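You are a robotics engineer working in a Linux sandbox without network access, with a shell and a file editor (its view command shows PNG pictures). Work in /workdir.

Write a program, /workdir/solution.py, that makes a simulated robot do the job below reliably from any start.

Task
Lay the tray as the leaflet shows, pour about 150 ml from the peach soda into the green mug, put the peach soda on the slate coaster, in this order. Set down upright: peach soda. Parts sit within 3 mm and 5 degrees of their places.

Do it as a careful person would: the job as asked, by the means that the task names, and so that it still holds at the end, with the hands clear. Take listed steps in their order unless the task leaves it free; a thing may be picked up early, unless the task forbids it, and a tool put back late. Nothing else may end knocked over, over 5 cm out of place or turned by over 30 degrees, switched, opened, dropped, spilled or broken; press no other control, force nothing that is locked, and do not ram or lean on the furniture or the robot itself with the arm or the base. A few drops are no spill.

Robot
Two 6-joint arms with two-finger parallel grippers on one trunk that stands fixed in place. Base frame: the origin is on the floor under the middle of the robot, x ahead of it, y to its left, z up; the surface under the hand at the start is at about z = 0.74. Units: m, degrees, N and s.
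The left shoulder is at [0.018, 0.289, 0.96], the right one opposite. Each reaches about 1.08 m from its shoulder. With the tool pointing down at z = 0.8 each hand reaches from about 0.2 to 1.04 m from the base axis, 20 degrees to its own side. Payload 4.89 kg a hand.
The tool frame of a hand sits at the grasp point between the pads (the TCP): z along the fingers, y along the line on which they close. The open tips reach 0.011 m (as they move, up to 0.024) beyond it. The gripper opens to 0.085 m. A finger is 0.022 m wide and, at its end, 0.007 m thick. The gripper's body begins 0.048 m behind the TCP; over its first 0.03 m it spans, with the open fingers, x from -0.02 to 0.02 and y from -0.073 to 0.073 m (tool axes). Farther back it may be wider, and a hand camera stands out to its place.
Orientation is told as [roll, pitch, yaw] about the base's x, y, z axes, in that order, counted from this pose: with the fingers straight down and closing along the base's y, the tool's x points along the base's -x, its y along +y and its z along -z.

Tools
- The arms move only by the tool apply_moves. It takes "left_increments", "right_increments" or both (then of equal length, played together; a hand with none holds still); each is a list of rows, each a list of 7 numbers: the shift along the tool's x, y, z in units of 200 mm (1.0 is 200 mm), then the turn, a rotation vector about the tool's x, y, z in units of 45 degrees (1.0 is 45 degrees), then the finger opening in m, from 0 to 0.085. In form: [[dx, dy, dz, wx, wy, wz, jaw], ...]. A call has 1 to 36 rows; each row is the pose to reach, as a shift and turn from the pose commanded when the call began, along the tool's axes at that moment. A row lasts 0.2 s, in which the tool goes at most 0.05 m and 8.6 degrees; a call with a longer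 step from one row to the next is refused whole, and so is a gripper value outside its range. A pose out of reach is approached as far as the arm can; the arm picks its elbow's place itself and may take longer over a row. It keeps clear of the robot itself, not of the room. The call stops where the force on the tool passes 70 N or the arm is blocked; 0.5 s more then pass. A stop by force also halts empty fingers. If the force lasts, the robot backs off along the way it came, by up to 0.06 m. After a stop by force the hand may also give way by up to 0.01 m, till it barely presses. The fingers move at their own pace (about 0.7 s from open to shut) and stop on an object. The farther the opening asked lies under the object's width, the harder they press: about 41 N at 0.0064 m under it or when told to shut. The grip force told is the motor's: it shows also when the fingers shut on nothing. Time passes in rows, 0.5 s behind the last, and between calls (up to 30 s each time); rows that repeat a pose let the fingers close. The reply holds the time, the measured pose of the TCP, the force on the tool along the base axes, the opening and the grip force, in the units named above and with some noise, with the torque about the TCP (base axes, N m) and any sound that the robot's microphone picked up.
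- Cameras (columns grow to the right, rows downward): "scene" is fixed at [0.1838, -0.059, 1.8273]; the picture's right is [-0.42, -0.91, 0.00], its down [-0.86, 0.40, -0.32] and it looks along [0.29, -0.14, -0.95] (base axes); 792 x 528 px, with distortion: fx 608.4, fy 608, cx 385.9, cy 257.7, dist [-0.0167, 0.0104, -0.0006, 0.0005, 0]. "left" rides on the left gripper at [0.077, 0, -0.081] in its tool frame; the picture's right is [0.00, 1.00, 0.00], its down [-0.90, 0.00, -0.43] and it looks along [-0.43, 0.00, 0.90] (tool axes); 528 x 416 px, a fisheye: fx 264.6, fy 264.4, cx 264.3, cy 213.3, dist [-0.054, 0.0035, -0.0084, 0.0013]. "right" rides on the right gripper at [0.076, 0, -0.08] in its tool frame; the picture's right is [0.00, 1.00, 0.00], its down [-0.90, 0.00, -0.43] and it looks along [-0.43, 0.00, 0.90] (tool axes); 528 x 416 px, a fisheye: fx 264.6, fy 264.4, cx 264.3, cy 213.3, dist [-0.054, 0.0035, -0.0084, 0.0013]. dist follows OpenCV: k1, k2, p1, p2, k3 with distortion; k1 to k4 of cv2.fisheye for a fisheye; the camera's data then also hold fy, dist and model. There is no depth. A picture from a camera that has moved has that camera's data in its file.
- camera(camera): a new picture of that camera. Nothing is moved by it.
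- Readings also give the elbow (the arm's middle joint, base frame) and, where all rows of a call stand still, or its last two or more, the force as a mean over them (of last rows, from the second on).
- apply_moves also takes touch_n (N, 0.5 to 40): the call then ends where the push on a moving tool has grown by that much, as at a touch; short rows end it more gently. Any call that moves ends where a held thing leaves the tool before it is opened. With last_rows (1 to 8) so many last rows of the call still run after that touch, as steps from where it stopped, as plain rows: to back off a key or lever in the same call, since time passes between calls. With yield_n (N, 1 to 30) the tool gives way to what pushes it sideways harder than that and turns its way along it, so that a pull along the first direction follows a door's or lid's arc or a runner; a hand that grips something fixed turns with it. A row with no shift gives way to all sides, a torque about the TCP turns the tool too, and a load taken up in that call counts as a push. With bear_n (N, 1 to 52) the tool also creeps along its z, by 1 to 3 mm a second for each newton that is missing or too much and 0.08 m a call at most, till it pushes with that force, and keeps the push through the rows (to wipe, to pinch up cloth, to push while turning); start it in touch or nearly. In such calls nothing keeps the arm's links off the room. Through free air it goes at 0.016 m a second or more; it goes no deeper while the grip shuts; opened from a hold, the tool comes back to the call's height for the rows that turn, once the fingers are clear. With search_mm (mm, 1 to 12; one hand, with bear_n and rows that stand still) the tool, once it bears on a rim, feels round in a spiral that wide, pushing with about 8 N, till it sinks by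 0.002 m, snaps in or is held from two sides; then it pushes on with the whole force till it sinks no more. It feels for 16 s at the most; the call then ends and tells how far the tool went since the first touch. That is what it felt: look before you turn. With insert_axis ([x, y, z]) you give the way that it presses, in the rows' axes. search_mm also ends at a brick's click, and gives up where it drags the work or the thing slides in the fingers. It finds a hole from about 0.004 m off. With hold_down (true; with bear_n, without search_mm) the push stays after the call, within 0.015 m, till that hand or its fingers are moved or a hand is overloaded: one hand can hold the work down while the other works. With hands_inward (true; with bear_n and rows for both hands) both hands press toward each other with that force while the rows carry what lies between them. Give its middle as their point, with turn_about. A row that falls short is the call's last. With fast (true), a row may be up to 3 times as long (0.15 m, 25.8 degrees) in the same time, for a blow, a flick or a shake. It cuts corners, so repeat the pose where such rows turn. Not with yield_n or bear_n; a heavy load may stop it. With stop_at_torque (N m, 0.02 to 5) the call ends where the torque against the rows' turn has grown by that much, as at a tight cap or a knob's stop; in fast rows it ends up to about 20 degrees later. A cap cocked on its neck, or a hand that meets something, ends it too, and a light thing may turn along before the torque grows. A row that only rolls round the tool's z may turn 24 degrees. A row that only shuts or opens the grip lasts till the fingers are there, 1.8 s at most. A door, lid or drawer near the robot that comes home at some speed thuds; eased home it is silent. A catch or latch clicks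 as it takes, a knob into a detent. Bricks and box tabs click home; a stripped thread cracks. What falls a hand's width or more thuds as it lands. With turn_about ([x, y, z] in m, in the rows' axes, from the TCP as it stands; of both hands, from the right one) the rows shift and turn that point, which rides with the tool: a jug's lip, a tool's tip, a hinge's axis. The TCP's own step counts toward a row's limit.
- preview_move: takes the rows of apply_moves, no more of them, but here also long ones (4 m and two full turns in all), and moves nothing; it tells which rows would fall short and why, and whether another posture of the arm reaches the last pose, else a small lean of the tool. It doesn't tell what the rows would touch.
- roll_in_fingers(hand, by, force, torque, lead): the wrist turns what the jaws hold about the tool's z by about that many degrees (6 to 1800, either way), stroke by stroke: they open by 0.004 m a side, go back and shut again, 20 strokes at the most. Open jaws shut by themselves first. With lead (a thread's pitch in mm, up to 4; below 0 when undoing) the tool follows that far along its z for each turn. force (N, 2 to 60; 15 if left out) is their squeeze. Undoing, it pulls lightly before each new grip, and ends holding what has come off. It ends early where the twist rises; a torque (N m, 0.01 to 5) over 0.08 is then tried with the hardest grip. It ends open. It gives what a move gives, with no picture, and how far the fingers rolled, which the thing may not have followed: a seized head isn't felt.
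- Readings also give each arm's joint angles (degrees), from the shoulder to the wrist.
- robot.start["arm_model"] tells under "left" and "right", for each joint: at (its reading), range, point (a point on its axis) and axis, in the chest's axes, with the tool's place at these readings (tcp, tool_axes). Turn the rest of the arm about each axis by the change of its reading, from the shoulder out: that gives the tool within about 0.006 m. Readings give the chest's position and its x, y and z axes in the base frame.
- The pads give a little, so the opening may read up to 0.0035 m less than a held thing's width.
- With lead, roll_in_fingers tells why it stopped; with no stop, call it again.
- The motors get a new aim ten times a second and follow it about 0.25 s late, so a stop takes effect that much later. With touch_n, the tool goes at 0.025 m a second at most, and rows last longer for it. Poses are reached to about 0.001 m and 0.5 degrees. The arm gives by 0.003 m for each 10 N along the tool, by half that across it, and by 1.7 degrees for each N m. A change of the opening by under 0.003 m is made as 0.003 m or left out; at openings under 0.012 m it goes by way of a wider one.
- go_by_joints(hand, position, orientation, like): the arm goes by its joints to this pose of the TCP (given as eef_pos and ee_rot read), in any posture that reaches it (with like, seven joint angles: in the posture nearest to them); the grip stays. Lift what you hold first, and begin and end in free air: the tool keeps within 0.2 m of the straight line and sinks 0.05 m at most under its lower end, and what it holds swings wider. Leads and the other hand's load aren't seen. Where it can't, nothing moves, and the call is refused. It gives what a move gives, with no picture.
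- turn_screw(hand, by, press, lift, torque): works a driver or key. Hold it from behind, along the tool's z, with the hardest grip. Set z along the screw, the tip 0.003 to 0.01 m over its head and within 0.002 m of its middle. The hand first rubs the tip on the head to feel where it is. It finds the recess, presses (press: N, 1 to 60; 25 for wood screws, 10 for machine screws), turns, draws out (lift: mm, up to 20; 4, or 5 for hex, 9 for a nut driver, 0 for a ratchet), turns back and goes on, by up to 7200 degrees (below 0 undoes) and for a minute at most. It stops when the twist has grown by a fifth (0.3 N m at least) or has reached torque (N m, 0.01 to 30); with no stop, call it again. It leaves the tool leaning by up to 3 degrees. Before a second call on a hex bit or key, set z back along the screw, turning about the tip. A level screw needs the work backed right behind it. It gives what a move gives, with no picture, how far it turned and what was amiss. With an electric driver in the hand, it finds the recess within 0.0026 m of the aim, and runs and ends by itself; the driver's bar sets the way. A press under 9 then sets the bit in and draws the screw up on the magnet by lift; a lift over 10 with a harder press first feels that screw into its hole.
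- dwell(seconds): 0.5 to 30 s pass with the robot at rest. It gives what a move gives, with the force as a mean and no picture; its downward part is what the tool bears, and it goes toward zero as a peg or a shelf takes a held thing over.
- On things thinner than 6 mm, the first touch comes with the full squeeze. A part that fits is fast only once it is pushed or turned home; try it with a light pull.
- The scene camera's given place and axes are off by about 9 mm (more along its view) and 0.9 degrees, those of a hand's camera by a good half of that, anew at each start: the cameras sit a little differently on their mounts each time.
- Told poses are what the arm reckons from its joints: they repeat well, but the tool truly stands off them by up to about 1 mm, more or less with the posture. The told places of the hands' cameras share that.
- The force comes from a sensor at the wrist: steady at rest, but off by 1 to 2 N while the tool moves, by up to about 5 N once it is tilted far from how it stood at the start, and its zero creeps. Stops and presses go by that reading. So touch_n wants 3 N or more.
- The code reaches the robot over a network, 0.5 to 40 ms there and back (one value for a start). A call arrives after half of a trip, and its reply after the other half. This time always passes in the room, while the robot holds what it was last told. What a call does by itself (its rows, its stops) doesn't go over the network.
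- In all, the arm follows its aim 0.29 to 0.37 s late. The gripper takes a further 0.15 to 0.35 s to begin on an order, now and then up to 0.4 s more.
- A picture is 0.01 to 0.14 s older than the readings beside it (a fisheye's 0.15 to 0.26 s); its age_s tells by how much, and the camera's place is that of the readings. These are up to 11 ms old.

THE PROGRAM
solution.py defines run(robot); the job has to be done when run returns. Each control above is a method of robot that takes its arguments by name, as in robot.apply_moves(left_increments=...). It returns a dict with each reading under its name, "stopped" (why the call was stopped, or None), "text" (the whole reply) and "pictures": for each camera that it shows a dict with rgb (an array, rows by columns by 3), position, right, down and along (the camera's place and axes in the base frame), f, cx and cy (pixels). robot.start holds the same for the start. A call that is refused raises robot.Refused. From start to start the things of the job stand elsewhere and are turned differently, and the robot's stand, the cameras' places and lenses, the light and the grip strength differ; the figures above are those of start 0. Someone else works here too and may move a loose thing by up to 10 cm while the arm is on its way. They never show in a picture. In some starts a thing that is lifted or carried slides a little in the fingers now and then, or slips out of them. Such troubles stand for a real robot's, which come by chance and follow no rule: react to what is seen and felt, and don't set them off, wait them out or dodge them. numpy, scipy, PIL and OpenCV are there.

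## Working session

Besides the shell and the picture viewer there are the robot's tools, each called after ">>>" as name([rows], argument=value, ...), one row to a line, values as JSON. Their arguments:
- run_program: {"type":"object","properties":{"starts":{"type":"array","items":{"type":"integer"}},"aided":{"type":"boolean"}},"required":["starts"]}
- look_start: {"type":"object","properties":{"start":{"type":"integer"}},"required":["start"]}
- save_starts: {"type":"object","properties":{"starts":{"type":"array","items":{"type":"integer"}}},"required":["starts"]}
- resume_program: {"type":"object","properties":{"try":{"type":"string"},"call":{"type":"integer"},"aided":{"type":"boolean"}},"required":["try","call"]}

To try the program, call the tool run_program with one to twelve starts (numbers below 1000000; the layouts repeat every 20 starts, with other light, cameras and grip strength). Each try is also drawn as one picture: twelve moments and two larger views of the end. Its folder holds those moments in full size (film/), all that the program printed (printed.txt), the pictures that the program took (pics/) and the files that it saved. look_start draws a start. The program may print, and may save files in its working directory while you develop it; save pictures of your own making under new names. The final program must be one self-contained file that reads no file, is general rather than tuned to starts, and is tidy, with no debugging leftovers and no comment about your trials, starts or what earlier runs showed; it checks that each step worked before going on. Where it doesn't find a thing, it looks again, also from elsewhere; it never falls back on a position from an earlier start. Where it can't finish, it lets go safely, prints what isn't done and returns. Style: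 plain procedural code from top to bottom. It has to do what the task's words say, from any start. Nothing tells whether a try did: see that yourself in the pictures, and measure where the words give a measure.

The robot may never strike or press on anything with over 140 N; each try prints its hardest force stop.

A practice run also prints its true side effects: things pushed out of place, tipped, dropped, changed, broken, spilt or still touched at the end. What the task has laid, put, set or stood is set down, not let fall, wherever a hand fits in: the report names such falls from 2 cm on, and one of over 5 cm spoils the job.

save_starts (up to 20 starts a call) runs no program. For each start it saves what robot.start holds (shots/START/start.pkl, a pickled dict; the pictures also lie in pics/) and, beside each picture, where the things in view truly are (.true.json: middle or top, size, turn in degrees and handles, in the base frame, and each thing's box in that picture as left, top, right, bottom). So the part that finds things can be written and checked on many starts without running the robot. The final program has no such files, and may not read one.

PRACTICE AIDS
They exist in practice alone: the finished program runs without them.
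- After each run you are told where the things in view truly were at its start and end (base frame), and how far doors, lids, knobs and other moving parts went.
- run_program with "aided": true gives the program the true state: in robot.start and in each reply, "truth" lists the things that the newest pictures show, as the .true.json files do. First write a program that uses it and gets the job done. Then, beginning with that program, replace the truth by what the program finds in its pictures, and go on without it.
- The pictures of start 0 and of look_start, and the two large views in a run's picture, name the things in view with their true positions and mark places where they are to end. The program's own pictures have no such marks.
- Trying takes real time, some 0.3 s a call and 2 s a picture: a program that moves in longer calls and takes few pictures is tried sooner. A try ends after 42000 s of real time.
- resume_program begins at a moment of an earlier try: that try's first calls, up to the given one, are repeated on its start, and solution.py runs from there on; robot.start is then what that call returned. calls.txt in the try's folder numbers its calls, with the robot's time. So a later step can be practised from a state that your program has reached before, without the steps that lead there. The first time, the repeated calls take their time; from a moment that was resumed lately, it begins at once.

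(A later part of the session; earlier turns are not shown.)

```bash
cd /workdir/dev; cat p4_find.py p5_arm.py
```

```text
# ---------------------------------------------------------------- what the things look like

# Hue (degrees), saturation and brightness (the table's is 1), each from and to.
COLOURS = {"wood": (29.5, 42, 0.36, 0.72, 0.3, 1.5), "cork": (14, 29.5, 0.38, 0.72, 0.2, 1.2),
           "orange": (16, 34, 0.72, 1, 0.6, 3), "red": (-15, 13, 0.45, 1, 0.3, 3),
           "blue": (205, 240, 0.25, 1, 0.08, 1.2), "green": (112, 150, 0.2, 1, 0.2, 1.3),
           "lime": (65, 110, 0.28, 1, 0.45, 1.6), "teal": (148, 200, 0.08, 0.45, 0.4, 1.4),
           "dark": (-60, 300, 0, 0.3, 0.12, 0.5), "steel": (-60, 300, 0, 0.36, 0.1, 0.7)}

CORK, WOOD = np.array([1.8, -3.0, 1.2]), np.array([1.1, 0.0, -0.6])
STICK_LENGTH, STICK_RADIUS = {"straw": 0.160, "stirrer": 0.141, "pick": 0.093}, 0.004
STICK_HEADS = {"stirrer": ((0.009, 0.129), (0.009, 0.136), (0.005, 0.141)),
               "pick": ((0.0075, 0.077), (0.0075, 0.090), (0.004, 0.093))}
BLOCK_HALF, BLOCK_HEIGHT, BLOCK_HOLES, BLOCK_FLOOR = (0.025, 0.07), 0.036, (-0.05, 0.0, 0.05), 0.006
MUG_HEIGHT, MUG_RIM, POT_HEIGHT, SAUCER_FLOOR, LID_PLUG = 0.088, 0.035, 0.05, 0.004, 0.008
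LIME_RADIUS, DISH_HEIGHT, COASTER_HEIGHT = 0.024, 0.04, 0.008
BOTTLE_RADIUS, BOTTLE_HEIGHT, BOTTLE_MOUTH = 0.032, 0.214, 0.012


def ring(radius, height, count=12):
    return radius * heading(np.arange(count) * 360 / count) + height * UP


def patch(xs, ys, height):
    return np.array([(x, y, height) for x in xs for y in ys], float)


def frame(half_x, half_y, height):
    across = (-0.8, -0.4, 0.0, 0.4, 0.8)
    return np.r_[patch((-half_x, half_x), half_y * np.array(across), height),
                 patch(half_x * np.array(across), (-half_y, half_y), height)]


def on_leaflet(spots):
    """Points on the leaning leaflet from (to the left, up the sheet), counted from under its plan view."""
    return np.array([((up - 0.065) / 2, left, 0.004 + 0.866 * up) for left, up in spots])


def lime_arc(side, angles):
    angles = np.radians(angles)
    return np.stack([LIME_RADIUS * np.sin(angles), side + 0 * angles, LIME_RADIUS * np.cos(angles)], -1)


def lying_looks(colour, name):
    """Probes for a stick of one colour that lies along x, with its middle at the origin."""
    along = STICK_LENGTH[name] * np.array([0, -0.47, 0.47, -0.35, 0.35, -0.24, 0.24, -0.12, 0.12])
    return range(0, 360, 5), (colour, 1.2, patch(along, [0], 0.005)), (colour, -1.2, patch(along, (-0.013, 0.013), 0.005))


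# For each kind of thing: the turns to try, then probes as (colour, weight, points in its own axes).
# A thing's origin is the middle of its foot; the lime's is its centre.
LOOKS = {
    "tray": (range(-45, 46, 15),
             ("wood", 1, patch((0, -0.08, -0.04, 0.04, 0.08), (0, -0.15, -0.1, -0.05, 0.05, 0.1, 0.15), 0.02)),
             ("wood", -1, frame(0.105, 0.175, 0.015))),
    "leaflet": (range(-36, 37, 4),
                ("wood", 0.5, on_leaflet([(a, b) for a in (0, -0.04, 0.04) for b in (0.065, 0.044, 0.084)])),
                ("wood", 0.5, on_leaflet([(0.105, 0.055), (0.07, 0.05), (0.28, 0.18), (0.3, 0.19), (0.33, 0.195),
                                          (0.295, 0.064), (0.315, 0.064)])),
                ("wood", -1, on_leaflet([(a, b) for a in (-0.03, 0, 0.03, 0.08, 0.11) for b in (0.025, 0.1)]))),
    "saucer": ((0,), ("cork", 1, np.r_[ring(0, 0.01, 1), ring(0.018, 0.012, 6), ring(0.034, 0.016)]),
               ("cork", -1, ring(0.048, 0.012))),
    "pot": ((0,), ("blue", 1, ring(0.028, POT_HEIGHT, 16)), ("blue", -1, ring(0.04, POT_HEIGHT))),
    "lid": ((0,), ("wood", 1, np.r_[ring(0, 0.03, 1), ring(0.015, 0.013, 6), ring(0.026, 0.013)]),
            ("wood", -2, ring(0.04, 0.011))),
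    "mug": ((0,), ("green", 0.7, np.r_[ring(0, MUG_HEIGHT, 1), ring(0.015, MUG_HEIGHT, 6), ring(0.029, MUG_HEIGHT)]),
            ("green", 0.3, ring(0.012, 0.045, 6)), ("green", -0.7, ring(0.046, MUG_HEIGHT)),
            ("green", -1.5, ring(0.09, 0.05))),
    "lime": (range(-90, 90, 15), ("lime", 1, lime_arc(0.0, [0, -15, 15, -30, 30, -45, 45, -60, 60]) * 0.93),
             ("lime", -0.5, np.r_[lime_arc(-0.008, [-40, 0, 40]), lime_arc(0.008, [-40, 0, 40])]),
             ("lime", -0.5, ring(0.033, 0.0))),
    "block": (range(-90, 90, 12), ("wood", 1, patch((0, -0.019, 0.019), (0, -0.064, -0.03, 0.03, 0.064), BLOCK_HEIGHT)),
              ("wood", -1, frame(0.036, 0.081, 0.03)), ("wood", -1, frame(0.06, 0.1, 0.02))),
    "coaster": (range(-45, 45, 15), ("dark", 1, np.r_[ring(0, 0.008, 1), frame(0.048, 0.048, COASTER_HEIGHT)]),
                ("dark", -2, frame(0.066, 0.066, 0.005))),
    "bottle": ((0,), ("teal", 0.8, np.r_[ring(0, 0.165, 1), ring(0.018, 0.162, 8), ring(0.007, 0.182, 4)]),
               ("teal", 0.3, ring(0.015, 0.03, 6)), ("teal", -1, ring(0.048, 0.165)), ("green", -1, ring(0.0, 0.1, 1))),
    "straw": lying_looks("steel", "straw"),
    "stirrer": (*lying_looks("orange", "stirrer"), ("orange", 0.3, ring(0.006, 0.005, 6) + 0.062 * X)),
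    "pick": (range(0, 360, 6), ("red", 0.6, ring(0.004, 0.005, 4)), ("red", -1, ring(0.016, 0.005, 6)),
             ("wood", 0.4, patch(np.linspace(-0.078, -0.02, 5), [0], 0.005)),
             ("wood", -0.4, patch(np.linspace(-0.078, -0.02, 5), (-0.01, 0.01), 0.005))),
}


def saucer_outline(eye):
    inner = circle_edge(0.016 * UP, 0.0356, -LIGHT)
    return np.r_[rim_edge(eye, 0.039, 0.016, CORK), inner[inner[:, 2] @ eye > 0.02]]


def pot_outline(eye):
    inner = circle_edge(POT_HEIGHT * UP, 0.0273, -LIGHT)
    return np.r_[rim_edge(eye, 0.0309, POT_HEIGHT, -WARM - LIGHT), inner[inner[:, 2] @ eye > 0.02]]


def lid_outline(eye):
    lower = circle_edge(LID_PLUG * UP, 0.031, WOOD, 72)
    return np.r_[rim_edge(eye, 0.031, 0.014, ANY, 72), lower[lower[:, 2] @ eye > 0.031]]


def mug_outline(eye):
    across = unit(np.cross(X, eye - [0.05, 0.0, 0.073]))
    bar = patch(np.linspace(0.042, 0.058, 8), (0,), 0.073)
    handle = [edge_points(bar + side * 0.0045 * across, X, side * across, GREEN) for side in (-1, 1)]
    return np.concatenate([circle_edge(MUG_HEIGHT * UP, 0.037, -LIGHT, 40),
                           circle_edge(MUG_HEIGHT * UP, 0.0338, LIGHT, 40), *handle])


def lime_outline(eye):
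    facing = np.degrees(np.arctan2(eye[0], eye[2]))
    spread = np.degrees(np.arccos(LIME_RADIUS / max(np.hypot(eye[0], eye[2]), LIME_RADIUS)))
    parts = []
    for side in (-1, 1):
        arc = lime_arc(side * 0.0035, facing + spread * np.linspace(-0.75, 0.75, 16))
        end = lime_arc(np.linspace(-0.002, 0.002, 4), np.full(4, facing + side * spread))
        parts += [edge_points(arc, np.cross(Y, unit(arc)), side * Y, PEEL),
                  edge_points(end, Y, unit(end * [1, 0, 1]), PEEL)]
    return np.concatenate(parts)


def head_edge(eye, profile, mix):
    """Silhouette of a stick's head, given as rings of (radius, height), without the side of its shaft."""
    points = np.concatenate([ring(radius, height, 32) for radius, height in profile])
    sight = unit(points.mean(0) - eye)
    across = unit(np.cross(sight, UP))
    angles = np.radians(np.linspace(-100, 100, 16))[:, None]
    outward = np.sin(angles) * across + np.cos(angles) * np.cross(across, sight)
    return edge_points(points[np.argmax(outward @ unit(points - eye).T, 1)], np.cross(sight, outward), outward, mix)


def end_edge(eye, height, outward):
    """The edge that the straw's end shows against what lies behind it."""
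    toward = np.sign((eye - height * UP) @ -outward) * heading(bearing(eye) + np.linspace(-30, 30, 4))
    return edge_points(height * UP + STICK_RADIUS * toward, np.cross(UP, toward), outward, ANY)


def straw_outline(eye):
    length = STICK_LENGTH["straw"]
    if eye[2] - length > 0.8 * norm(eye[:2]):
        return circle_edge(length * UP, 0.0035, -0.4 * LIGHT, 16)
    return np.r_[shaft_edge(eye, STICK_RADIUS, 0.005, length - 0.005, ANY, 20),
                 end_edge(eye, 0, -UP), end_edge(eye, length, UP)]


def stirrer_outline(eye):
    return np.r_[head_edge(eye, STICK_HEADS["stirrer"], RED), shaft_edge(eye, STICK_RADIUS, 0.035, 0.1, RED)]


def pick_outline(eye):
    head = np.r_[head_edge(eye, STICK_HEADS["pick"], RED), shaft_edge(eye, 0.0075, 0.079, 0.088, RED, 3)]
    if eye[2] - STICK_LENGTH["pick"] > 0.8 * norm(eye[:2]):
        return head
    return np.r_[head, shaft_edge(eye, STICK_RADIUS, 0.003, 0.065, ANY, 14)]


def near_edge(eye, radius, height, outward, mix, spread=50):
    """The part of a ring round an upright cylinder that faces the eye."""
    around = heading(bearing(eye) + np.linspace(-spread, spread, 14))
    return edge_points(radius * around + height * UP, np.cross(UP, around), outward, mix)


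def held_bottle_outline(eye):
    """The bottle's lower half, squeezed by the jaws, as the camera of the holding hand sees it."""
    return np.r_[shaft_edge(eye, 0.0288, 0.035, 0.065, ANY, 7), near_edge(eye, 0.024, 0.0022, -UP, 2 * GREEN, 35),
                 near_edge(eye, BOTTLE_RADIUS, 0.0811, UP, -RED, 35), near_edge(eye, BOTTLE_RADIUS, 0.0959, UP, RED, 35)]


def bottle_outline(eye):
    if eye[2] < 0.11 and norm(eye[:2]) < 0.125:
        return held_bottle_outline(eye)
    parts = [shaft_edge(eye, BOTTLE_RADIUS, 0.084, 0.094, RED, 4), shaft_edge(eye, BOTTLE_RADIUS, 0.1, 0.134, WARM, 6)]
    for height, mix in ((0.0816, -RED), (0.0963, -LIGHT), (0.138, LIGHT), (0.1433, RED)):
        parts.append(near_edge(eye, BOTTLE_RADIUS, height, UP, mix))
    if eye[2] > BOTTLE_HEIGHT + 0.05:
        parts.append(circle_edge(0.197 * UP, 0.016, LIGHT, 32))
    return np.concatenate(parts)


def block_outline(eye):
    return box_edge(eye, BLOCK_HALF, BLOCK_HEIGHT, WARM)


def coaster_outline(eye):
    return box_edge(eye, (0.055, 0.055), COASTER_HEIGHT, -LIGHT)


OUTLINES = {"tray": tray_outline, "saucer": saucer_outline, "pot": pot_outline, "lid": lid_outline,
            "mug": mug_outline, "lime": lime_outline, "block": block_outline, "coaster": coaster_outline,
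            "straw": straw_outline, "stirrer": stirrer_outline, "pick": pick_outline, "bottle": bottle_outline}


# ---------------------------------------------------------------- finding things

def thin_mask(view):
    """Where a picture shows a narrow stripe that is darker or less warm than what lies on both its sides."""
    layers = np.dstack([view["image"][..., 2], view["image"] @ (1.5 * WARM)])
    return cv2.morphologyEx(layers, cv2.MORPH_BLACKHAT, np.ones((13, 13), np.uint8)).max(2) > 0.2


def colour_mask(view, colour):
    if colour not in view["masks"]:
        hsv = cv2.cvtColor(view["image"], cv2.COLOR_RGB2HSV)
        hsv[..., 0] = wrap(hsv[..., 0] - 120) + 120
        low, high = np.reshape(COLOURS[colour], (3, 2)).T
        inside = ((hsv >= low) & (hsv <= high)).all(2) & (colour != "steel" or thin_mask(view))
        view["masks"][colour] = cv2.GaussianBlur(inside.astype(np.float32), (0, 0), 1.0)
    return view["masks"][colour]


def colour_share(views, colour, points):
    """For each row of points: how many of those in view have the colour. Steep, near views count most."""
    hits, seen, most = 0.0, 0.0, 0.0
    for view in views:
        pixels = project(view, points)
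        sight = camera_pose(view)[0] - points[:, 0]
        weight = np.abs(sight[:, 2]) / norm(sight) ** 4
        visible = sample(open_mask(view), pixels)
        hits = hits + weight * (visible * sample(colour_mask(view, colour), pixels)).mean(1)
        seen = seen + weight * visible.mean(1)
        most = np.maximum(most, weight)
    return hits / np.maximum(seen, np.maximum(most * 0.4 / len(views), 2.0))


def likeness(kind, views, guesses, level):
    """How well the views show a thing at each guess of (x, y, turn)."""
    origins = np.c_[guesses[:, :2], np.full(len(guesses), level)]
    axes = turn(UP, guesses[:, 2]).transpose(0, 2, 1)
    return sum(weight * colour_share(views, colour, origins[:, None] + points @ axes)
               for colour, weight, points in LOOKS[kind][1:])


def grid(*values):
    return np.stack(np.meshgrid(*values, indexing="ij"), -1).reshape(-1, len(values)).astype(float)


def likely_places(kind, views, level, middle, span, count=4):
    """The places within span of middle whose colours best suit a thing, as (likeness, place), best first."""
    turns, (colour, _, points) = LOOKS[kind][:2]
    step = 0.016 if kind == "tray" else 0.005 if kind in ("lime", *STICK_LENGTH) else 0.008
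    spots = grid(*(np.arange(m - s, m + s + 1e-6, step) for m, s in zip(middle, np.broadcast_to(span, 2))), [level])
    cue = points if len(turns) == 1 else points[:1]
    share = np.concatenate([colour_share(views, colour, part[:, None] + cue[::4])
                            for part in np.array_split(spots, len(spots) // 20000 + 1)])
    spots = spots[np.argsort(-share)[:min(np.sum(share > 0.25), 1500)]]
    guesses = np.array([(x, y, angle) for x, y, _ in spots for angle in turns])
    scores = np.concatenate([[], *(likeness(kind, views, guesses[k:k + 20000], level)
                                   for k in range(0, len(guesses), 20000))])
    found = []
    while len(found) < count and np.any(scores > 0.15):
        guess = guesses[np.argmax(scores)]
        scores[norm(guesses[:, :2] - guess[:2]) < 0.05] = 0.0
        for size in (1.0, 0.35):
            shifts = size * step * np.linspace(-1, 1, 5)
            near = guess + grid(shifts, shifts, size * turns.step * np.linspace(-0.6, 0.6, 5) if len(turns) > 1 else [0])
            fine = likeness(kind, views, near, level)
            guess = near[fine > fine.max() - 0.01].mean(0)
        found.append((float(fine.max()), (np.r_[guess[:2], level], turn(UP, guess[2]))))
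    return sorted(found, key=lambda entry: -entry[0])


def with_handle(place, views):
    """The mug's place, turned so that its x points along the handle."""
    angles = np.arange(0, 360, 2.0)
    axes = turn(UP, angles).transpose(0, 2, 1)
    bar = np.array([(0.045, 0, 0.073), (0.053, 0, 0.073), (0.061, 0, 0.07), (0.066, 0, 0.06), (0.066, 0, 0.045)])
    beside = np.r_[bar + 0.011 * Y, bar - 0.011 * Y]
    score = colour_share(views, "green", place[0] + bar @ axes) - 0.7 * colour_share(views, "green", place[0] + beside @ axes)
    score = sum(np.roll(score, shift) for shift in range(-2, 3)) / 5
    return (place[0], turn(UP, angles[np.argmax(score)])), score.max()


def clearest(views, point, count):
    """The views that show a point from closest by."""
    def distance(view):
        shown = sample(open_mask(view), project(view, point + ring(0.03, 0.03))[None]).mean()
        return norm(camera_pose(view)[0] - point) + (1 - shown)
    return sorted(views, key=distance)[:count]


def find(kind, views, level, middle, span):
    """All places near middle where the views show a thing of this kind, the surest first."""
    found = []
    for score, place in likely_places(kind, views, level, middle, span):
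        share, near = 1.0, clearest(views, place[0], 2)
        if kind == "bottle":
            place, share = fit_outline(bottle_outline, place, views, reaches=(14, 7, 4, 2.5))
        elif kind in OUTLINES:
            place, share = fit_outline(OUTLINES[kind], place, near, reaches=(20, 8, 4, 2.5)[kind != "tray":])
        if kind == "mug":
            place, handle = with_handle(place, views)
            place, share = fit_outline(mug_outline, place, near, reaches=(4, 2.5))
            share *= handle > 0.15
        if min(score, share) > 0.35 and score + share > 1.15:
            found.append((score + share, place))
    return [place for _, place in sorted(found, key=lambda entry: -entry[0])]


# ---------------------------------------------------------------- reach and clearance

# Upright cylinders (x, y, radius, top) that cover each thing.
POSTS = {
    "tray": [*((x, y, 0.005, TRAY_WALL) for x in (-0.086, 0.086) for y in np.linspace(-0.156, 0.156, 27)),
             *((x, y, 0.005, TRAY_WALL) for y in (-0.156, 0.156) for x in np.linspace(-0.074, 0.074, 13)),
             *((x, y, SOCKET_RADIUS, SOCKET_TOP) for x, y in SOCKETS.values())],
    "leaflet": [(x, y, 0.018, z) for x, y, z in on_leaflet(grid(np.linspace(-0.05, 0.35, 14), np.linspace(0.03, 0.3, 8)))],
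    "saucer": [(0, 0, 0.039, 0.016)], "pot": [(0, 0, 0.031, POT_HEIGHT)], "dish": [(0, 0, 0.073, DISH_HEIGHT)],
    "lid": [(0, 0, 0.031, 0.014), (0, 0, 0.008, 0.032)], "coaster": [(0, 0, 0.07, COASTER_HEIGHT)],
    "mug": [(0, 0, 0.037, MUG_HEIGHT), (0.047, 0, 0.009, 0.078), (0.063, 0, 0.009, 0.078)],
    "lime": [(x, 0, 0.006, LIME_RADIUS) for x in np.linspace(-0.018, 0.018, 5)],
    "block": [(0, y, 0.03, BLOCK_HEIGHT) for y in np.linspace(-0.048, 0.048, 5)],
    "straw": [(0, 0, 0.005, STICK_LENGTH["straw"])], "stirrer": [(0, 0, 0.01, STICK_LENGTH["stirrer"])],
    "pick": [(0, 0, 0.008, STICK_LENGTH["pick"])], "bottle": [(0, 0, BOTTLE_RADIUS, 0.175), (0, 0, 0.017, BOTTLE_HEIGHT)],
}


def kind_of(name):
    return name.split()[-1]


def arm_joints(hand, poses):
    """For each pose: the elbow, the forearm's end, the two wrist joints and the arm's heading."""
    base, along = arm_base(hand), tool_axes(poses)[:, :, 2]
    wrist = poses[:, :3] - HAND_LENGTH * along
    facing = arm_heading(hand, wrist)
    left = heading(facing + 90)
    knuckle = wrist - WRIST_LINK * unit(np.cross(along, left))
    end = knuckle + SIDE[hand] * WRIST_ASIDE * left
    span, forward = norm(end - base)[:, None], unit(end - base)
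    part = np.minimum((span ** 2 + UPPER_ARM ** 2 - FOREARM ** 2) / (2 * span), UPPER_ARM)
    elbow = base + part * forward + np.sqrt(UPPER_ARM ** 2 - part ** 2) * np.cross(forward, left)
    return elbow, end, knuckle, wrist, facing


def slack(hand, poses):
    """How far (m) each pose lies within what the arm can reach; negative where it lies outside."""
    _, end, knuckle, wrist, facing = arm_joints(hand, poses)
    out, along = end - arm_base(hand), tool_axes(poses)[:, :, 2]
    outward = np.minimum(SIDE[hand] * wrap(bearing(along) - facing), 90)
    fold = norm(along[:, :2]) * np.sin(np.radians(outward))
    over_base = np.interp(wrist[:, 2], [0.98, 1.05], [0.0, 0.06])
    return np.min([0.805 - norm(out), norm(out) - 0.23 + over_base, (out * heading(facing)).sum(1) - 0.17 + over_base / 3,
                   np.minimum(wrist[:, 0], knuckle[:, 0]) - 0.22, 0.3 * (0.79 - fold), 0.4 * (0.935 + fold),
                   0.002 * (167 - 0.6 * np.abs(poses[:, 4]) - np.abs(poses[:, 3] - facing))], 0)


def hand_balls(opening):
    """Balls (x, y, z, radius) that cover the gripper and its camera, in the tool's axes."""
    half, tip = opening / 2, fingertip(opening)
    finger = np.array([(-0.007, half + 0.0035, tip - 0.004, 0.005), (0.007, half + 0.0035, tip - 0.004, 0.005),
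                       (0, half + 0.004, tip - 0.022, 0.012), (0, half + 0.012, tip - 0.045, 0.016),
                       (0, 0.03 + 0.55 * half, -0.066, 0.022), (0, 0.018, -0.07, 0.025), (0, 0.04, -0.095, 0.025)])
    body = [(0, 0, -0.115, 0.043), (0, 0, -0.155, 0.042), (0, 0, -0.195, 0.045),
            (0.082, 0, -0.093, 0.028), (0.055, 0, -0.12, 0.025)]
    return np.r_[finger, finger * [1, -1, 1, 1], body]


def load_balls(hand):
    """Small balls on the outside of what a hand holds, in the tool's axes."""
    if hand not in state["load"]:
        return np.zeros((0, 4))
    name, (point, axes) = state["load"][hand]
    spots = np.concatenate([ring(radius, height, 6) + [x, y, 0] for x, y, radius, top in POSTS[kind_of(name)]
                            for height in np.linspace(-top if name == "lime" else 0, top, 2 + int(top / 0.05))])
    return np.c_[point + spots @ axes.T, np.full(len(spots), 0.002)]


def arm_balls(hand, poses, tool_balls):
    """Centres (for each pose) and radii of balls that cover the tool and the arm up to the elbow."""
    elbow, end, knuckle, wrist, _ = arm_joints(hand, poses)
    links = [wrist, knuckle, (knuckle + end) / 2, *(end + part * (elbow - end) for part in np.linspace(0, 1, 6))]
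    tool = poses[:, None, :3] + tool_balls[:, :3] @ tool_axes(poses).transpose(0, 2, 1)
    return np.concatenate([tool, np.stack(links, 1)], 1), np.r_[tool_balls[:, 3], [0.06] * 4, [0.052] * 4, 0.08]


def posts_in_room(ignoring):
    held = [name for name, _ in state["load"].values()]
    posts = [np.zeros((1, 4))]
    for name, (point, axes) in state["things"].items():
        if name not in ignoring and name not in held:
            own = np.array(POSTS[kind_of(name)], float)
            posts.append(np.c_[point + own[:, [0, 1, 3]] @ axes.T, own[:, 2]])
    return np.concatenate(posts)


def clearance(hand, poses, tool_balls, ignoring=(), other_poses=None):
    """For each pose, the gap (m) between the arm and the things or the other arm."""
    centres, radii = arm_balls(hand, poses, tool_balls)
    spots, posts = centres.reshape(-1, 3), posts_in_room(ignoring)
    aside, above = cdist(spots[:, :2], posts[:, :2]) - posts[:, 3], spots[:, 2:] - posts[:, 2]
    gaps = np.sqrt((np.maximum(aside, 0) ** 2 + np.maximum(above, 0) ** 2).min(1))
    other = OTHER[hand]
    other_poses = current_pose(other)[None] if other_poses is None else other_poses
    others, sizes = arm_balls(other, other_poses, np.r_[hand_balls(state["jaw"][other]), load_balls(other)])
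    apart = (cdist(spots, others.reshape(-1, 3)) - np.tile(sizes, len(others))).min(1)
    return (np.minimum(gaps, apart - 0.02).reshape(len(poses), -1) - radii).min(1)


def awkwardness(hand, poses, opening, ignoring, rise):
    """How ill each pose suits for work, with the way to it from rise away. From 100 on it can't be done."""
    stages = [poses + np.c_[part * np.broadcast_to(rise, (len(poses), 3)), np.zeros((len(poses), 3))]
              for part in (0.0, 0.5, 1.0)]
    parked = parking(OTHER[hand])[None]
    room = np.min([clearance(hand, stage, hand_balls(opening), ignoring, parked) for stage in stages], 0)
    reach = np.min([slack(hand, stage) for stage in stages], 0)
    twist = np.abs(poses[:, 3] - arm_joints(hand, poses)[4])
    return (np.interp(room, [0.0, 0.001, 0.012, 0.04], [100, 20, 3, 0])
            + np.interp(reach, [0.0, 0.001, 0.012, 0.04], [100, 4, 0.5, 0]) + twist / 120)


def facing_poses(hand, poses):
    """The same poses, with their yaws counted as the wrist can turn."""
    facing = arm_joints(hand, poses)[4]
    return np.c_[poses[:, :3], facing + wrap(poses[:, 3] - facing), poses[:, 4:]]


def raised_to(hand, pose, level):
    """A pose lifted to a level, and drawn in or pushed out as far as the arm's reach needs it."""
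    outward = unit((pose[:3] - arm_base(hand)) * [1, 1, 0])
    poses = np.array([shifted(pose, max(level - pose[2], 0.0) * UP + out * outward)
                      for out in sorted(np.arange(-12, 13) / 100, key=abs)])
    return poses[np.argmax(slack(hand, poses) > min(slack(hand, pose[None])[0], 0.002) - 0.002)]


def plain_ways(ends):
    for up, over in ends:
        yield [up, over]
        for ahead in (-0.08, 0.1):
            yield [up, shifted((up + over) / 2, ahead * X), over]


def detours(ends):
    """Ever wider ways with two bends."""
    chance = np.random.default_rng(0)
    for spread in np.linspace(0.3, 1.0, 2000):
        up, over = ends[chance.integers(len(ends))]
        bends = np.outer([0.25, 0.75], over - up) + spread * chance.normal(0, [0.2, 0.2, 0, 30, 0, 0], (2, 6))
        yield [up, *(up + bends), over]


def route(hand, start, goal):
    """Corners of the lowest clear way up, across and down to a goal."""
    balls = np.r_[hand_balls(WIDE if hand not in state["load"] else state["jaw"][hand]), load_balls(hand)]
    least = min(slack(hand, np.array([start, goal])).min(), 0.0) - 0.005
    ends = [(raised_to(hand, start, level), raised_to(hand, goal, level))
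            for level in max(start[2], goal[2]) + np.arange(0.0, 0.36, 0.02)]
    best, best_room = None, 0.003
    for ways in (plain_ways(ends), detours(ends)):
        for way in ways:
            across = np.r_[way[0][None], sample_path(way, 0.02, 8)]
            room = clearance(hand, across, balls).min() if slack(hand, across).min() > least else 0.0
            if room > best_room:
                best, best_room = [*way, goal], room
            if room > 0.025:
                break
        if best:
            return best
    raise RuntimeError(f"there is no clear way for the {hand} hand")


def travel(hand, goal, **options):
    go(hand, route(hand, current_pose(hand), goal), **options)


def parking(hand):
    return pose_at([0.36, 0.7 * SIDE[hand], 1.1], 30 * SIDE[hand])


def park(hand):
    if norm(measured(hand)[0] - parking(hand)[:3]) > 0.02:
        travel(hand, parking(hand))


def look_from(hand, pose):
    state["jaw"][hand] = WIDE
    travel(hand, pose, rest=3)
    return take_view(hand)


def look_down(hand, point, level=1.03, yaw=0.0):
    """A view from above a point, or from as near to that as the hand gets."""
    park(OTHER[hand])
    return look_from(hand, raised_to(hand, pose_at([*point[:2], 0.8], yaw), level))
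```

```bash
cd /workdir/dev; cat p6_look.py p7_lay.py
```

```text
# ---------------------------------------------------------------- keeping track of the things

WHOLE_TABLE = (0.68, 0.0), (0.42, 0.75)
LOOKOUTS = [(hand, x, y * SIDE[hand]) for x, y in ((0.5, 0.42), (0.55, 0.12), (0.78, 0.42), (0.75, 0.14)) for hand in HANDS]
ROUND = ("saucer", "mug", "pot", "lid", "bottle")


def is_free(name, place):
    """Whether a thing can stand at a place, given where the others are."""
    for other, there in state["things"].items():
        x, y, z = relative(there, place)[0]
        if other == "leaflet":
            taken = x > -0.04 and -0.07 < y < 0.37
        elif other == "tray":
            taken = z < RECESS_FLOOR / 2 and abs(x) < TRAY_HALF[0] and abs(y) < TRAY_HALF[1]
        else:
            taken = kind_of(other) in ROUND and np.hypot(x, y) < 0.04 and abs(z) < 0.003
        if taken and other != name:
            return False
    return True


def note_sticks(views):
    """Tell by their heads' colours which stick stands in which hole of the block."""
    holes = [combined(state["things"]["block"], (np.array([0, y, BLOCK_FLOOR]), np.eye(3))) for y in BLOCK_HOLES]
    for name, colour in (("stirrer", "orange"), ("pick", "red"), ("straw", "dark")):
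        if name not in state["taken"]:
            heads = np.array([point + ring(0.003, STICK_LENGTH[name] - 0.006, 4) for point, _ in holes])
            state["things"][name] = holes.pop(int(np.argmax(colour_share(views, colour, heads))))


def note(name, place, views):
    """Remember a thing's place, and the places of what goes with it."""
    things = state["things"]
    if name == "tray":
        for part in state["laid"]:
            things[part] = combined(place, relative(things["tray"], things[part]))
    things[name] = place
    if name == "block":
        note_sticks(views)
    if name == "lime" and name not in state["taken"]:
        things["dish"] = np.r_[place[0][:2], TABLE], np.eye(3)


def spot(name, views, middle, span, level=None):
    """Search the views for a thing. Returns whether it was found."""
    level = TABLE + DISH_HEIGHT * (name == "lime") if level is None else level
    places = [place for place in find(kind_of(name), views, level, middle, span) if is_free(name, place)]
    if places:
        note(name, places[0], views)
    return bool(places)


def still_there(name, views, least=0.55):
    """Refine a thing's place. Returns False where the views don't show it about there."""
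    outline, place = OUTLINES[kind_of(name)], state["things"][name]
    if name in STICK_LENGTH and not is_lying(place):
        place, share = search_outline(outline, place, views, np.diag([0.0005, 0.0005, 0, 0.03, 0.03, 0]))
    else:
        rise = np.diag([0, 0, 0.0005 * (name in ("bottle", "tray")), 0, 0, 0])
        place, share = fit_outline(outline, place, views, ON_TABLE / 5 + rise)
    found = share > (0.45 if name in STICK_LENGTH else least)
    if found:
        note(name, place, views)
    return found


def look_around(what, found, views):
    """Add views from elsewhere till found(views) is true."""
    for hand, x, y in LOOKOUTS:
        if views and found(views):
            return
        if hand not in state["load"]:
            views.append(look_down(hand, (x, y), 1.08))
    if not found(views):
        raise RuntimeError(f"the {what} was not found")


def spot_tray_roughly(views):
    for score, place in likely_places("tray", views, TABLE, *WHOLE_TABLE, count=1):
        if score > 0.55:
            state["things"]["tray"] = place
            return True
    return False


def calibrate_on_tray(hand, views):
    """Look at the tray from several sides and find the hand camera's true place from that."""
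    side = SIDE[hand]
    for level in (1.0, 1.04):
        x, y, _ = state["things"]["tray"][0]
        for out, yaw in ((0.08, -100), (0.03, 0), (0.08, 80)):
            views.append(look_from(hand, pose_at([x - 0.04, y + side * out, level + 0.02 * (yaw != 0)], side * yaw)))
        for some in (views, views[-3:]):
            state["mount"][hand] = np.zeros(6)
            spot_tray_roughly(some[-3:])
            tray, share = calibrate(hand, some, state["things"]["tray"])
            if share > 0.75:
                state["things"]["tray"] = tray
                return
    raise RuntimeError(f"the {hand} camera could not be calibrated on the tray")


def survey():
    """Calibrate both hand cameras and find every thing of the job."""
    things = state["things"]
    look_around("tray", spot_tray_roughly, [make_view(hand, state["reply"]["pictures"][hand]) for hand in HANDS])
    x, y, _ = things["tray"][0]
    own = {hand: [look_from(hand, pose_at([x - 0.08, y + 0.36 * SIDE[hand], 1.08]))] for hand in HANDS}
    calibrate_on_tray("left", own["left"])
    park("left")
    calibrate_on_tray("right", own["right"])
    views = own["left"] + own["right"]
    behind_tray = things["tray"][0][:2] + [0.27, -0.15], (0.17, 0.3)
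    look_around("leaflet", lambda seen: spot("leaflet", seen, *behind_tray), views)
    for name in ("bottle", "block", "mug", "left saucer", "right saucer", "pot", "lid", "lime", "coaster"):
        look_around(name, lambda seen: spot(name, seen, *WHOLE_TABLE), views)
    things["right saucer"], things["left saucer"] = sorted([things[name] for name in RECESSES], key=lambda p: p[0][1])


def find_again(hand, name, views):
    """Search for a thing that has been moved: first near by, then all over the table."""
    name = "block" if name in STICK_LENGTH else name
    point = state["things"][name][0]
    if spot(name, views, point[:2], 0.13):
        return
    if hand not in state["load"] and spot(name, [look_down(hand, point)], point[:2], 0.2):
        return
    look_around(name, lambda seen: spot(name, seen[-2:], *WHOLE_TABLE), [])


# ---------------------------------------------------------------- choosing a grip

# For each kind: its width in the jaws; the openings before and in the grip; the height of the pinch on
# it and the pinch's distance from the fingertips; how deep it sinks into its seat, and how much of that
# may seem to be missing; the hand's yaws relative to it; the turns that make no difference to it; the
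# leans of the hand to choose from.
Grip = namedtuple("Grip", "width wide tight height depth seat play yaws turns leans")
ALL_ROUND, FROM_ABOVE = tuple(range(0, 360, 15)), (0, 15, 30)
GRIPS = {"saucer": Grip(0.078, WIDE, 0.073, 0.012, 0.006, 0.005, 0.002, ALL_ROUND, ALL_ROUND, (0, 15)),
         "mug": Grip(0.0735, WIDE, 0.067, 0.078, 0.018, 0.012, 0.005, (165, 180, 195), (0,), FROM_ABOVE),
         "pot": Grip(0.062, WIDE, 0.056, 0.037, 0.015, 0.012, 0.005, ALL_ROUND, ALL_ROUND, FROM_ABOVE),
         "lime": Grip(0.0067, 0.035, 0.0063, 0.014, 0.009, 0.024, 0.006, (0, 180), (0, 180), FROM_ABOVE),
         "lid": Grip(0.016, 0.045, 0.011, 0.025, 0.008, 0.008, 0.004, ALL_ROUND, ALL_ROUND, (0, 15)),
         "straw": Grip(0.008, 0.035, 0.003, 0.147, 0.018, 0.026, 0.012, ALL_ROUND, ALL_ROUND, FROM_ABOVE),
         "stirrer": Grip(0.018, 0.04, 0.013, 0.132, 0.015, 0.026, 0.012, ALL_ROUND, ALL_ROUND, FROM_ABOVE),
         "pick": Grip(0.015, 0.04, 0.010, 0.084, 0.012, 0.026, 0.012, ALL_ROUND, ALL_ROUND, FROM_ABOVE),
         "bottle": Grip(0.0575, WIDE, 0.051, 0.088, 0.015, 0.0, 0.015, ALL_ROUND, ALL_ROUND, (65,))}
# Lean and yaw, in a lying stick's axes, of the grips from which the hand can stand it up.
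LYING_GRIPS = ((45, [0]), (55, [0]), (65, [0]), (75, [0]), (-65, [180]), (-75, [180]))
BASES = {"mug": ("left saucer", SAUCER_FLOOR * UP), "pot": ("right saucer", SAUCER_FLOOR * UP),
         "lime": ("mug", MUG_RIM * X + MUG_HEIGHT * UP), "lid": ("pot", (POT_HEIGHT - LID_PLUG) * UP),
         "bottle": ("coaster", COASTER_HEIGHT * UP)}


def goal_of(name):
    """The place where a thing is to end."""
    things = state["things"]
    tray = things["tray"]
    if name in RECESSES:
        return combined(tray, (np.r_[RECESSES[name], RECESS_FLOOR], np.eye(3)))
    if name in SOCKETS:
        return combined(tray, (np.r_[SOCKETS[name], SOCKET_FLOOR], np.eye(3)))
    base, offset = BASES[name]
    point = (things[base][0] + goal_of(base)[0]) / 2 if base in RECESSES else things[base][0]
    return point + tray[1] @ offset, tray[1] @ turn(UP, 90.0 * (name == "mug"))


def grip_poses(hand, name, place, yaws, lean):
    """Poses in which a hand grips a thing at a place, for yaws and a lean counted in the thing's own axes.

    A lying stick is pinched with the pads' lower corners.
    """
    grip, (point, axes), (cosine, sine, _) = GRIPS[kind_of(name)], place, heading(abs(lean))
    pinch = point + (grip.height + 0.008 * sine * (grip.depth < 0.01)) * axes[:, 2]
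    from_tip = -grip.depth * UP
    if is_lying(place):
        from_tip = np.sign(lean) * (cosine * grip.width / 2 - 0.011) * X - sine * grip.width / 2 * UP
    elif tilt_of(place) < 8:
        axes = turn(UP, bearing(axes[:, 0]))
    tools = axes @ turn(UP, yaws) @ turn(Y, -lean) @ FINGERS_DOWN
    return facing_poses(hand, np.array([pose_of(pinch - tool @ (fingertip(grip.width) * UP + from_tip), tool)
                                        for tool in tools]))


def way_out(name, poses):
    """The shift that takes open fingers well clear of a thing."""
    return 0.125 * UP - 0.03 * tool_axes(poses)[..., 2] if name == "bottle" else 0.085 * UP


def seats_of(name):
    """A thing itself and what it sits in: the fingers clear these by the way it is gripped."""
    seats = {"mug": ["left saucer"], "pot": ["right saucer"], "lime": ["dish", "mug"], "lid": ["pot"]}
    return name, *seats.get(name, [])


def grip_costs(hand, name, poses):
    return awkwardness(hand, poses, GRIPS[kind_of(name)].wide, seats_of(name), way_out(name, poses))


def plan_grip(name, place, blocked=()):
    """The cost, hand, lean and yaw that suit best both to take a thing and to set it down."""
    grip, options = GRIPS[kind_of(name)], []
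    ways = LYING_GRIPS if is_lying(place) else [(lean, grip.yaws) for lean in grip.leans]
    for hand in HANDS:
        for lean, yaws in ways:
            poses = grip_poses(hand, name, place, yaws, lean)
            setting = grip_costs(hand, name, grip_poses(hand, name, goal_of(name), ALL_ROUND, lean))
            for yaw, pose, cost in zip(yaws, poses, grip_costs(hand, name, poses)):
                cost += min(setting[(yaw + spin) % 360 // 15] for spin in grip.turns)
                cost += sum(10 for tried in blocked if abs(wrap(pose[3] - tried[3], 180)) + 2 * abs(pose[4] - tried[4]) < 35)
                cost += 0.12 * (abs(lean) - ways[0][0]) + 4 * (name == "bottle" and hand == "left")
                options.append((cost, hand, lean, yaw))
    return min(options)


# ---------------------------------------------------------------- finding what has fallen

def middle_of(name, place):
    """The middle of a stick; the foot of any other thing."""
    return place[0] + STICK_LENGTH.get(name, 0.0) / 2 * place[1][:, 2]


def laid_down(name, middle, along):
    """The place of a lying stick, with its x downward."""
    left = unit(np.cross(UP, along))
    return middle - STICK_LENGTH[name] / 2 * along, np.stack([np.cross(left, along), left, along], 1)


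def fallen_guesses(name, views, middle, span):
    """Places where the colours in the views suit a thing that has fallen on the table or the tray."""
    guesses = []
    for level in TABLE + np.array([0.0, TRAY_FLOOR, TRAY_WALL]):
        for _, (point, axes) in likely_places(kind_of(name), views, level, middle, span, count=3):
            if name == "pick":
                guesses += [laid_down(name, point + 0.005 * UP - 0.038 * along, along)
                            for along in heading(bearing(axes[:, 0]) + np.arange(0, 360, 20))]
            elif name in STICK_LENGTH:
                guesses.append(laid_down(name, point + 0.005 * UP, axes[:, 0]))
            else:
                guesses.append(with_handle((point, axes), views)[0] if name == "mug" else (point, axes))
    return [guess for guess in guesses if is_free(name, guess)]


def fit_fallen(name, guess, views):
    """Fit a thing's outline at any height and slope. Returns the place and how well it fits."""
    outline = OUTLINES[kind_of(name)]
    place, share = fit_outline(outline, guess, views, np.diag([0.005, 0.005, 0.01, 0.12, 0.12, 0.15]),
                               (9, 6, 4, 2.5), middle_of(name, guess))
    if is_lying(place) and name in STICK_LENGTH:
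        place = laid_down(name, middle_of(name, place), place[1][:, 2])
        shaft = place[0] + np.outer(np.linspace(0, STICK_LENGTH[name]), place[1][:, 2])
        share *= shaft[:, 2].min() > TABLE - 0.002 and (name != "straw" or colour_share(views, "steel", shaft[None])[0] > 0.2)
    elif tilt_of(place) < 8:
        upright = place[0], turn(UP, bearing(place[1][:, 0]))
        place, share = fit_outline(outline, upright, views, ON_TABLE + np.diag([0, 0, 0.005, 0, 0, 0]))
    return place, share * is_free(name, place)


def best_fallen(name, guesses, views, least):
    fits = sorted([fit_fallen(name, guess, views) for guess in guesses], key=lambda fit: -fit[1])
    return fits[0][0] if fits[0][1] > least else None


def views_round(point):
    """Views of a point from three sides, taken by the nearer hand."""
    hand = min(HANDS, key=lambda side: norm(point - arm_base(side)))
    return [look_down(hand, point - 0.035 * heading(yaw), yaw=yaw)
            for yaw in arm_heading(hand, point) + np.array([-115, 0, 115])]


def find_fallen(hand, name):
    """Find a thing that has left a hand, however it lies now."""
    things, left_at = state["things"], measured(hand)[0]
    known = [things.pop(name), goal_of(name)]

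    def found(seen):
        place = best_fallen(name, known + fallen_guesses(name, seen[-1:], *WHOLE_TABLE), seen[-1:], 0.5)
        if place:
            middle = middle_of(name, place)
            views = views_round(middle)
            place = best_fallen(name, [place, *known, *fallen_guesses(name, views, middle[:2], 0.2)], views, 0.56)
        if place:
            things[name] = place
        return bool(place)

    look_around(name, found, [look_down(hand, left_at)])
    if name == "straw" and is_lying(things[name]):
        both_ways = things[name], laid_down(name, middle_of(name, things[name]), -things[name][1][:, 2])
        things[name] = min(both_ways, key=lambda place: (plan_grip(name, place)[0] >= 100, norm(place[0] - left_at)))


# ---------------------------------------------------------------- taking

def follow_block(views):
    """Refine the block's place, and with it the places of the sticks in it."""
    things = state["things"]
    block, share = fit_outline(block_outline, things["block"], views, ON_TABLE / 5)
    if share > 0.5:
        for name in set(STICK_LENGTH) - set(state["taken"]):
            things[name] = combined(block, relative(things["block"], things[name]))
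        things["block"] = block


def close_in(name, blocked):
    """Bring a hand up to a thing till two views in a row show it there. Returns the hand and its grip pose."""
    things = state["things"]
    for _ in range(5):
        cost, hand, lean, yaw = plan_grip(name, things[name], blocked)
        if cost >= 100:
            raise RuntimeError(f"no hand can bring the {name} to its place")
        park(OTHER[hand])
        state["jaw"][hand], planned = GRIPS[kind_of(name)].wide, things[name][0]
        pose = grip_poses(hand, name, things[name], [yaw], lean)[0]
        travel(hand, shifted(pose, way_out(name, pose)), rest=3)
        for nearer in (True, False):
            views = [take_view(hand)]
            if name in STICK_LENGTH and name not in state["taken"]:
                follow_block(views)
            if not still_there(name, views):
                if name in state["taken"]:
                    find_fallen(hand, name)
                else:
                    find_again(hand, name, views)
                break
            if norm(things[name][0] - planned) > 0.02:
                break
            pose = grip_poses(hand, name, things[name], [yaw], lean)[0]
            if not nearer:
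                return hand, pose
            go(hand, [shifted(pose, way_out(name, pose) * 0.6)], rest=3)
    raise RuntimeError(f"the {name} could not be seen from close by")


def between_pads(hand, name):
    """A thing's place in the tool's axes once the pads have centred it."""
    point, axes = relative(measured(hand), state["things"][name])
    height, flat = GRIPS[kind_of(name)].height, np.array([1.0, 0.0, 1.0])
    up = unit(axes[:, 2] * flat)
    left = unit(np.cross(up, {"mug": axes[:, 0], "lime": axes[:, 0] * flat}.get(name, np.cross(Y, up))))
    return (point + height * axes[:, 2]) * flat - height * up, np.stack([np.cross(left, up), left, up], 1)


def is_holding(hand, name):
    return reading(hand, "grip_force") > 0.6 and abs(reading(hand, "opening") - GRIPS[kind_of(name)].width) < 0.0045


def squeeze(hand, name):
    """Shut the jaws on a thing. The lime's grip is so light that the jaws may stop short of it at first."""
    grip = GRIPS[kind_of(name)]
    set_jaw(hand, grip.tight)
    for _ in range(12):
        if name != "lime" or reading(hand, "grip_force") > 1.4:
            return
        set_jaw(hand, grip.width + 0.007)
        set_jaw(hand, grip.tight)


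def take(name):
    """Grip a thing and lift it clear. Returns the hand that holds it."""
    grip, blocked = GRIPS[kind_of(name)], []
    for _ in range(4):
        hand, pose = close_in(name, blocked)
        for _ in range(2):
            touched = move(hand, [shifted(pose, way_out(name, pose) / 2), pose], step=0.005, touch_n=6)
            short = measured(hand)[0][2] - pose[2]
            if not touched or short < 0.003:
                go(hand, [shifted(pose, (short + 0.001) * UP) if touched else pose], rest=1)
                squeeze(hand, name)
                break
        if is_holding(hand, name):
            state["load"][hand] = name, between_pads(hand, name)
            state["taken"][name] = pose
            go(hand, [shifted(pose, (0.02 + grip.seat) * UP)], step=0.012)
            return hand
        blocked.append(pose)
        set_jaw(hand, grip.wide)
        go(hand, [shifted(pose, way_out(name, pose))], step=0.02)
    raise RuntimeError(f"the {name} could not be gripped")


def follow_bottle(hand, view):
    """See whether the bottle has slid or turned between the pads."""
    place, closing, still = combined(view["tool"], state["load"][hand][1]), view["tool"][1][:, 1], np.zeros(3)
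    across, _, up = place[1].T
    freedom = np.array([np.r_[0.004 * up, still], np.r_[0.001 * closing, still], np.r_[0.0005 * across, still],
                        np.r_[still, 0.12 * closing], np.r_[still, 0.002 * across]]).T
    seen, share = search_outline(held_bottle_outline, place, [view], freedom, (14, 6, 2.5),
                                 place[0] + GRIPS["bottle"].height * up)
    point, axes = relative(place, seen)
    if share > 0.5 and (abs(point[2]) > 0.003 or tilt_of((point, axes)) > 2.5):
        change = point * [1, 0, 1], turn(Y, np.degrees(np.arcsin(axes[0, 2])))
        state["load"][hand] = "bottle", combined(state["load"][hand][1], change)


def follow_slide(hand, view):
    """See whether a low thing has slid down in the fingers."""
    name, held = state["load"][hand]
    place, closing, still = combined(view["tool"], held), view["tool"][1][:, 1], np.zeros(3)
    freedom = np.array([np.r_[0.004 * UP, still], np.r_[0.001 * closing, still],
                        np.r_[still, 0.02 * closing * (name != "lime")], np.r_[still, 0.03 * UP * (name == "mug")]]).T
    height = GRIPS[kind_of(name)].height
    pinch = place[0] + height * place[1][:, 2]
    (point, axes), share = fit_outline(OUTLINES[kind_of(name)], place, [view], freedom, (12, 5, 2.5), pinch)
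    slide = point + height * axes[:, 2] - pinch
    if share > 0.45 and slide[2] < -0.0015:
        state["load"][hand] = name, relative(view["tool"], (point - (slide @ closing) * closing, axes))


def check_load(hand):
    """Make sure that the hand still holds its thing, and see how. Returns the view that this took."""
    name, view = state["load"][hand][0], take_view(hand)
    if not is_holding(hand, name):
        raise RuntimeError(f"the {name} has slipped out of the fingers")
    if name == "bottle":
        follow_bottle(hand, view)
    elif name not in STICK_LENGTH:
        follow_slide(hand, view)
    return view


# ---------------------------------------------------------------- setting down

def pose_for(hand, goal, yaw):
    """The pose near a yaw in which the hand has its load at a goal."""
    name, (point, axes) = state["load"][hand]
    pose = pose_of(goal[0], goal[1] @ axes.T)
    pose[3] = yaw + wrap(pose[3] - yaw, 360 / len(GRIPS[kind_of(name)].turns))
    return shifted(pose, -tool_axes(pose) @ point)


def best_yaw(hand, goal):
    name = state["load"][hand][0]
    poses = facing_poses(hand, np.array([pose_for(hand, goal, yaw) for yaw in GRIPS[kind_of(name)].turns]))
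    return poses[np.argmin(grip_costs(hand, name, poses) + np.abs(poses[:, 3] - current_pose(hand)[3]) / 300), 3]


def check_seat(hand, name, views):
    """Refine the place where a thing is to go. Returns False if that has been moved away."""
    things, base = state["things"], "coaster" if name == "bottle" else "tray"
    before = things[base]
    if not still_there(base, views, 0.3):
        find_again(hand, base, views)
        return False
    if name == "bottle" and norm(things[base][0] - before[0]) < 0.012:
        things[base] = before  # this flat view tells less than the one from above did
    if name == "lime":
        still_there("mug", views)
    return True


def lower(hand, pose, play):
    """Lower the load till it touches, and dab round that spot till it sinks into its seat. Returns whether it did."""
    name = state["load"][hand][0]
    seat, deepest = GRIPS[kind_of(name)].seat, -0.002 if name == "lime" else -0.008
    move(hand, [np.r_[pose[:2], measured(hand)[0][2], pose[3:]], shifted(pose, (seat + 0.005) * UP)], step=0.004, touch_n=4)
    for count in range(1, 25 if name in STICK_LENGTH else 9):
        aim = shifted(pose, 0.0013 * np.sqrt(count - 1) * heading(137.5 * count))
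        if count > 1:
            clear = np.r_[0.0, 0.0, max(measured(hand)[0][2] - pose[2], seat) + 0.004]
            go(hand, [np.r_[measured(hand)[0][:2], pose[2] + clear[2], pose[3:]], shifted(aim, clear)])
        move(hand, [shifted(aim, deepest * UP)], step=0.002, touch_n=4)
        if not is_holding(hand, name):
            raise RuntimeError(f"the {name} has slipped out of the fingers")
        if measured(hand)[0][2] - pose[2] < play:
            return True
    return False


def let_go(hand):
    """Open the fingers where the load stands and draw them clear."""
    name, held = state["load"].pop(hand)
    state["things"][name] = combined(measured(hand), held)
    set_jaw(hand, GRIPS[kind_of(name)].wide)
    pose = current_pose(hand)
    go(hand, [shifted(pose, way_out(name, pose))], step=0.025, rest=3)


def set_down(hand):
    """Carry the load to its place, seat it there and let go."""
    name = state["load"][hand][0]
    grip = GRIPS[kind_of(name)]
    for leeway in (1.0, 1.25, 1.5, 1.75):
        yaw, above = best_yaw(hand, goal_of(name)), (grip.seat + 0.025) * UP
        travel(hand, shifted(pose_for(hand, goal_of(name), yaw), above), rest=3, eased=name == "bottle")
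        if not check_seat(hand, name, [check_load(hand)]):
            continue
        if lower(hand, pose_for(hand, goal_of(name), yaw), leeway * grip.play):
            let_go(hand)
            point, axes = state["things"][name]
            state["things"][name] = np.r_[point[:2], goal_of(name)[0][2]], turn(UP, bearing(axes[:, 0]))
            return
        go(hand, [shifted(current_pose(hand), 0.025 * UP)], step=0.02)
    raise RuntimeError(f"the {name} does not go into its place")


def misplacement(hand, name):
    """Look how far a thing that was set down is from its place, in parts of what is allowed."""
    things = state["things"]
    if name == "bottle":
        views = [look_down(hand, things[name][0], 1.05)]
    elif name in STICK_LENGTH and abs(current_pose(hand)[4]) > 35:
        views = [look_down(hand, things[name][0], things[name][0][2] + STICK_LENGTH[name] + 0.09)]
    else:
        views = [take_view(hand)]
    still_there("coaster" if name == "bottle" else "tray", views, 0.3)
    if name in STICK_LENGTH:
        things[name] = goal_of(name)
    if not still_there(name, views, 0.4):
        find_fallen(hand, name)
    place = relative(goal_of(name), things[name])
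    turned = abs(wrap(bearing(place[1][:, 0]), 180)) if name in ("mug", "lime") else 0.0
    return max(norm(middle_of(name, place)[:2]) / (0.007 if name == "bottle" else 0.003), turned / 5, tilt_of(place) / 7)


def straighten(hand, name):
    """Stand a stick that leans in its socket upright, by shutting the jaws on it along its lean."""
    grip, yaw = GRIPS[name], current_pose(hand)[3]
    along = bearing(state["things"][name][1][:, 2]) + 90
    poses = grip_poses(hand, name, goal_of(name), ALL_ROUND, 0)
    costs = grip_costs(hand, name, poses)
    pose = poses[np.argmin(costs + np.abs(wrap(poses[:, 3] - along, 180)) / 5 + np.abs(poses[:, 3] - yaw) / 200)]
    if costs.min() < 100:
        state["jaw"][hand] = grip.wide
        travel(hand, shifted(pose, 0.06 * UP))
        if not move(hand, [pose], step=0.005, touch_n=5):
            set_jaw(hand, grip.width - 0.002)
            set_jaw(hand, grip.width + 0.004)
            set_jaw(hand, grip.wide)
        go(hand, [shifted(pose, 0.06 * UP)], step=0.02, rest=3)


def bring(name):
    """Take a thing to its place, and again where it does not sit well."""
    for allowed in (0.42 if name in RECESSES else 0.6, 0.7, 0.85, 1.0):
        hand = next(iter(state["load"]), None) or take(name)
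        set_down(hand)
        error = misplacement(hand, name)
        for _ in range(8 * (name in STICK_LENGTH)):
            if 0.65 < error < 2:
                straighten(hand, name)
                error = misplacement(hand, name)
        if error < (1.0 if name in STICK_LENGTH else allowed):
            state["laid"].add(name)
            return
    raise RuntimeError(f"the {name} does not stay at its place")
```

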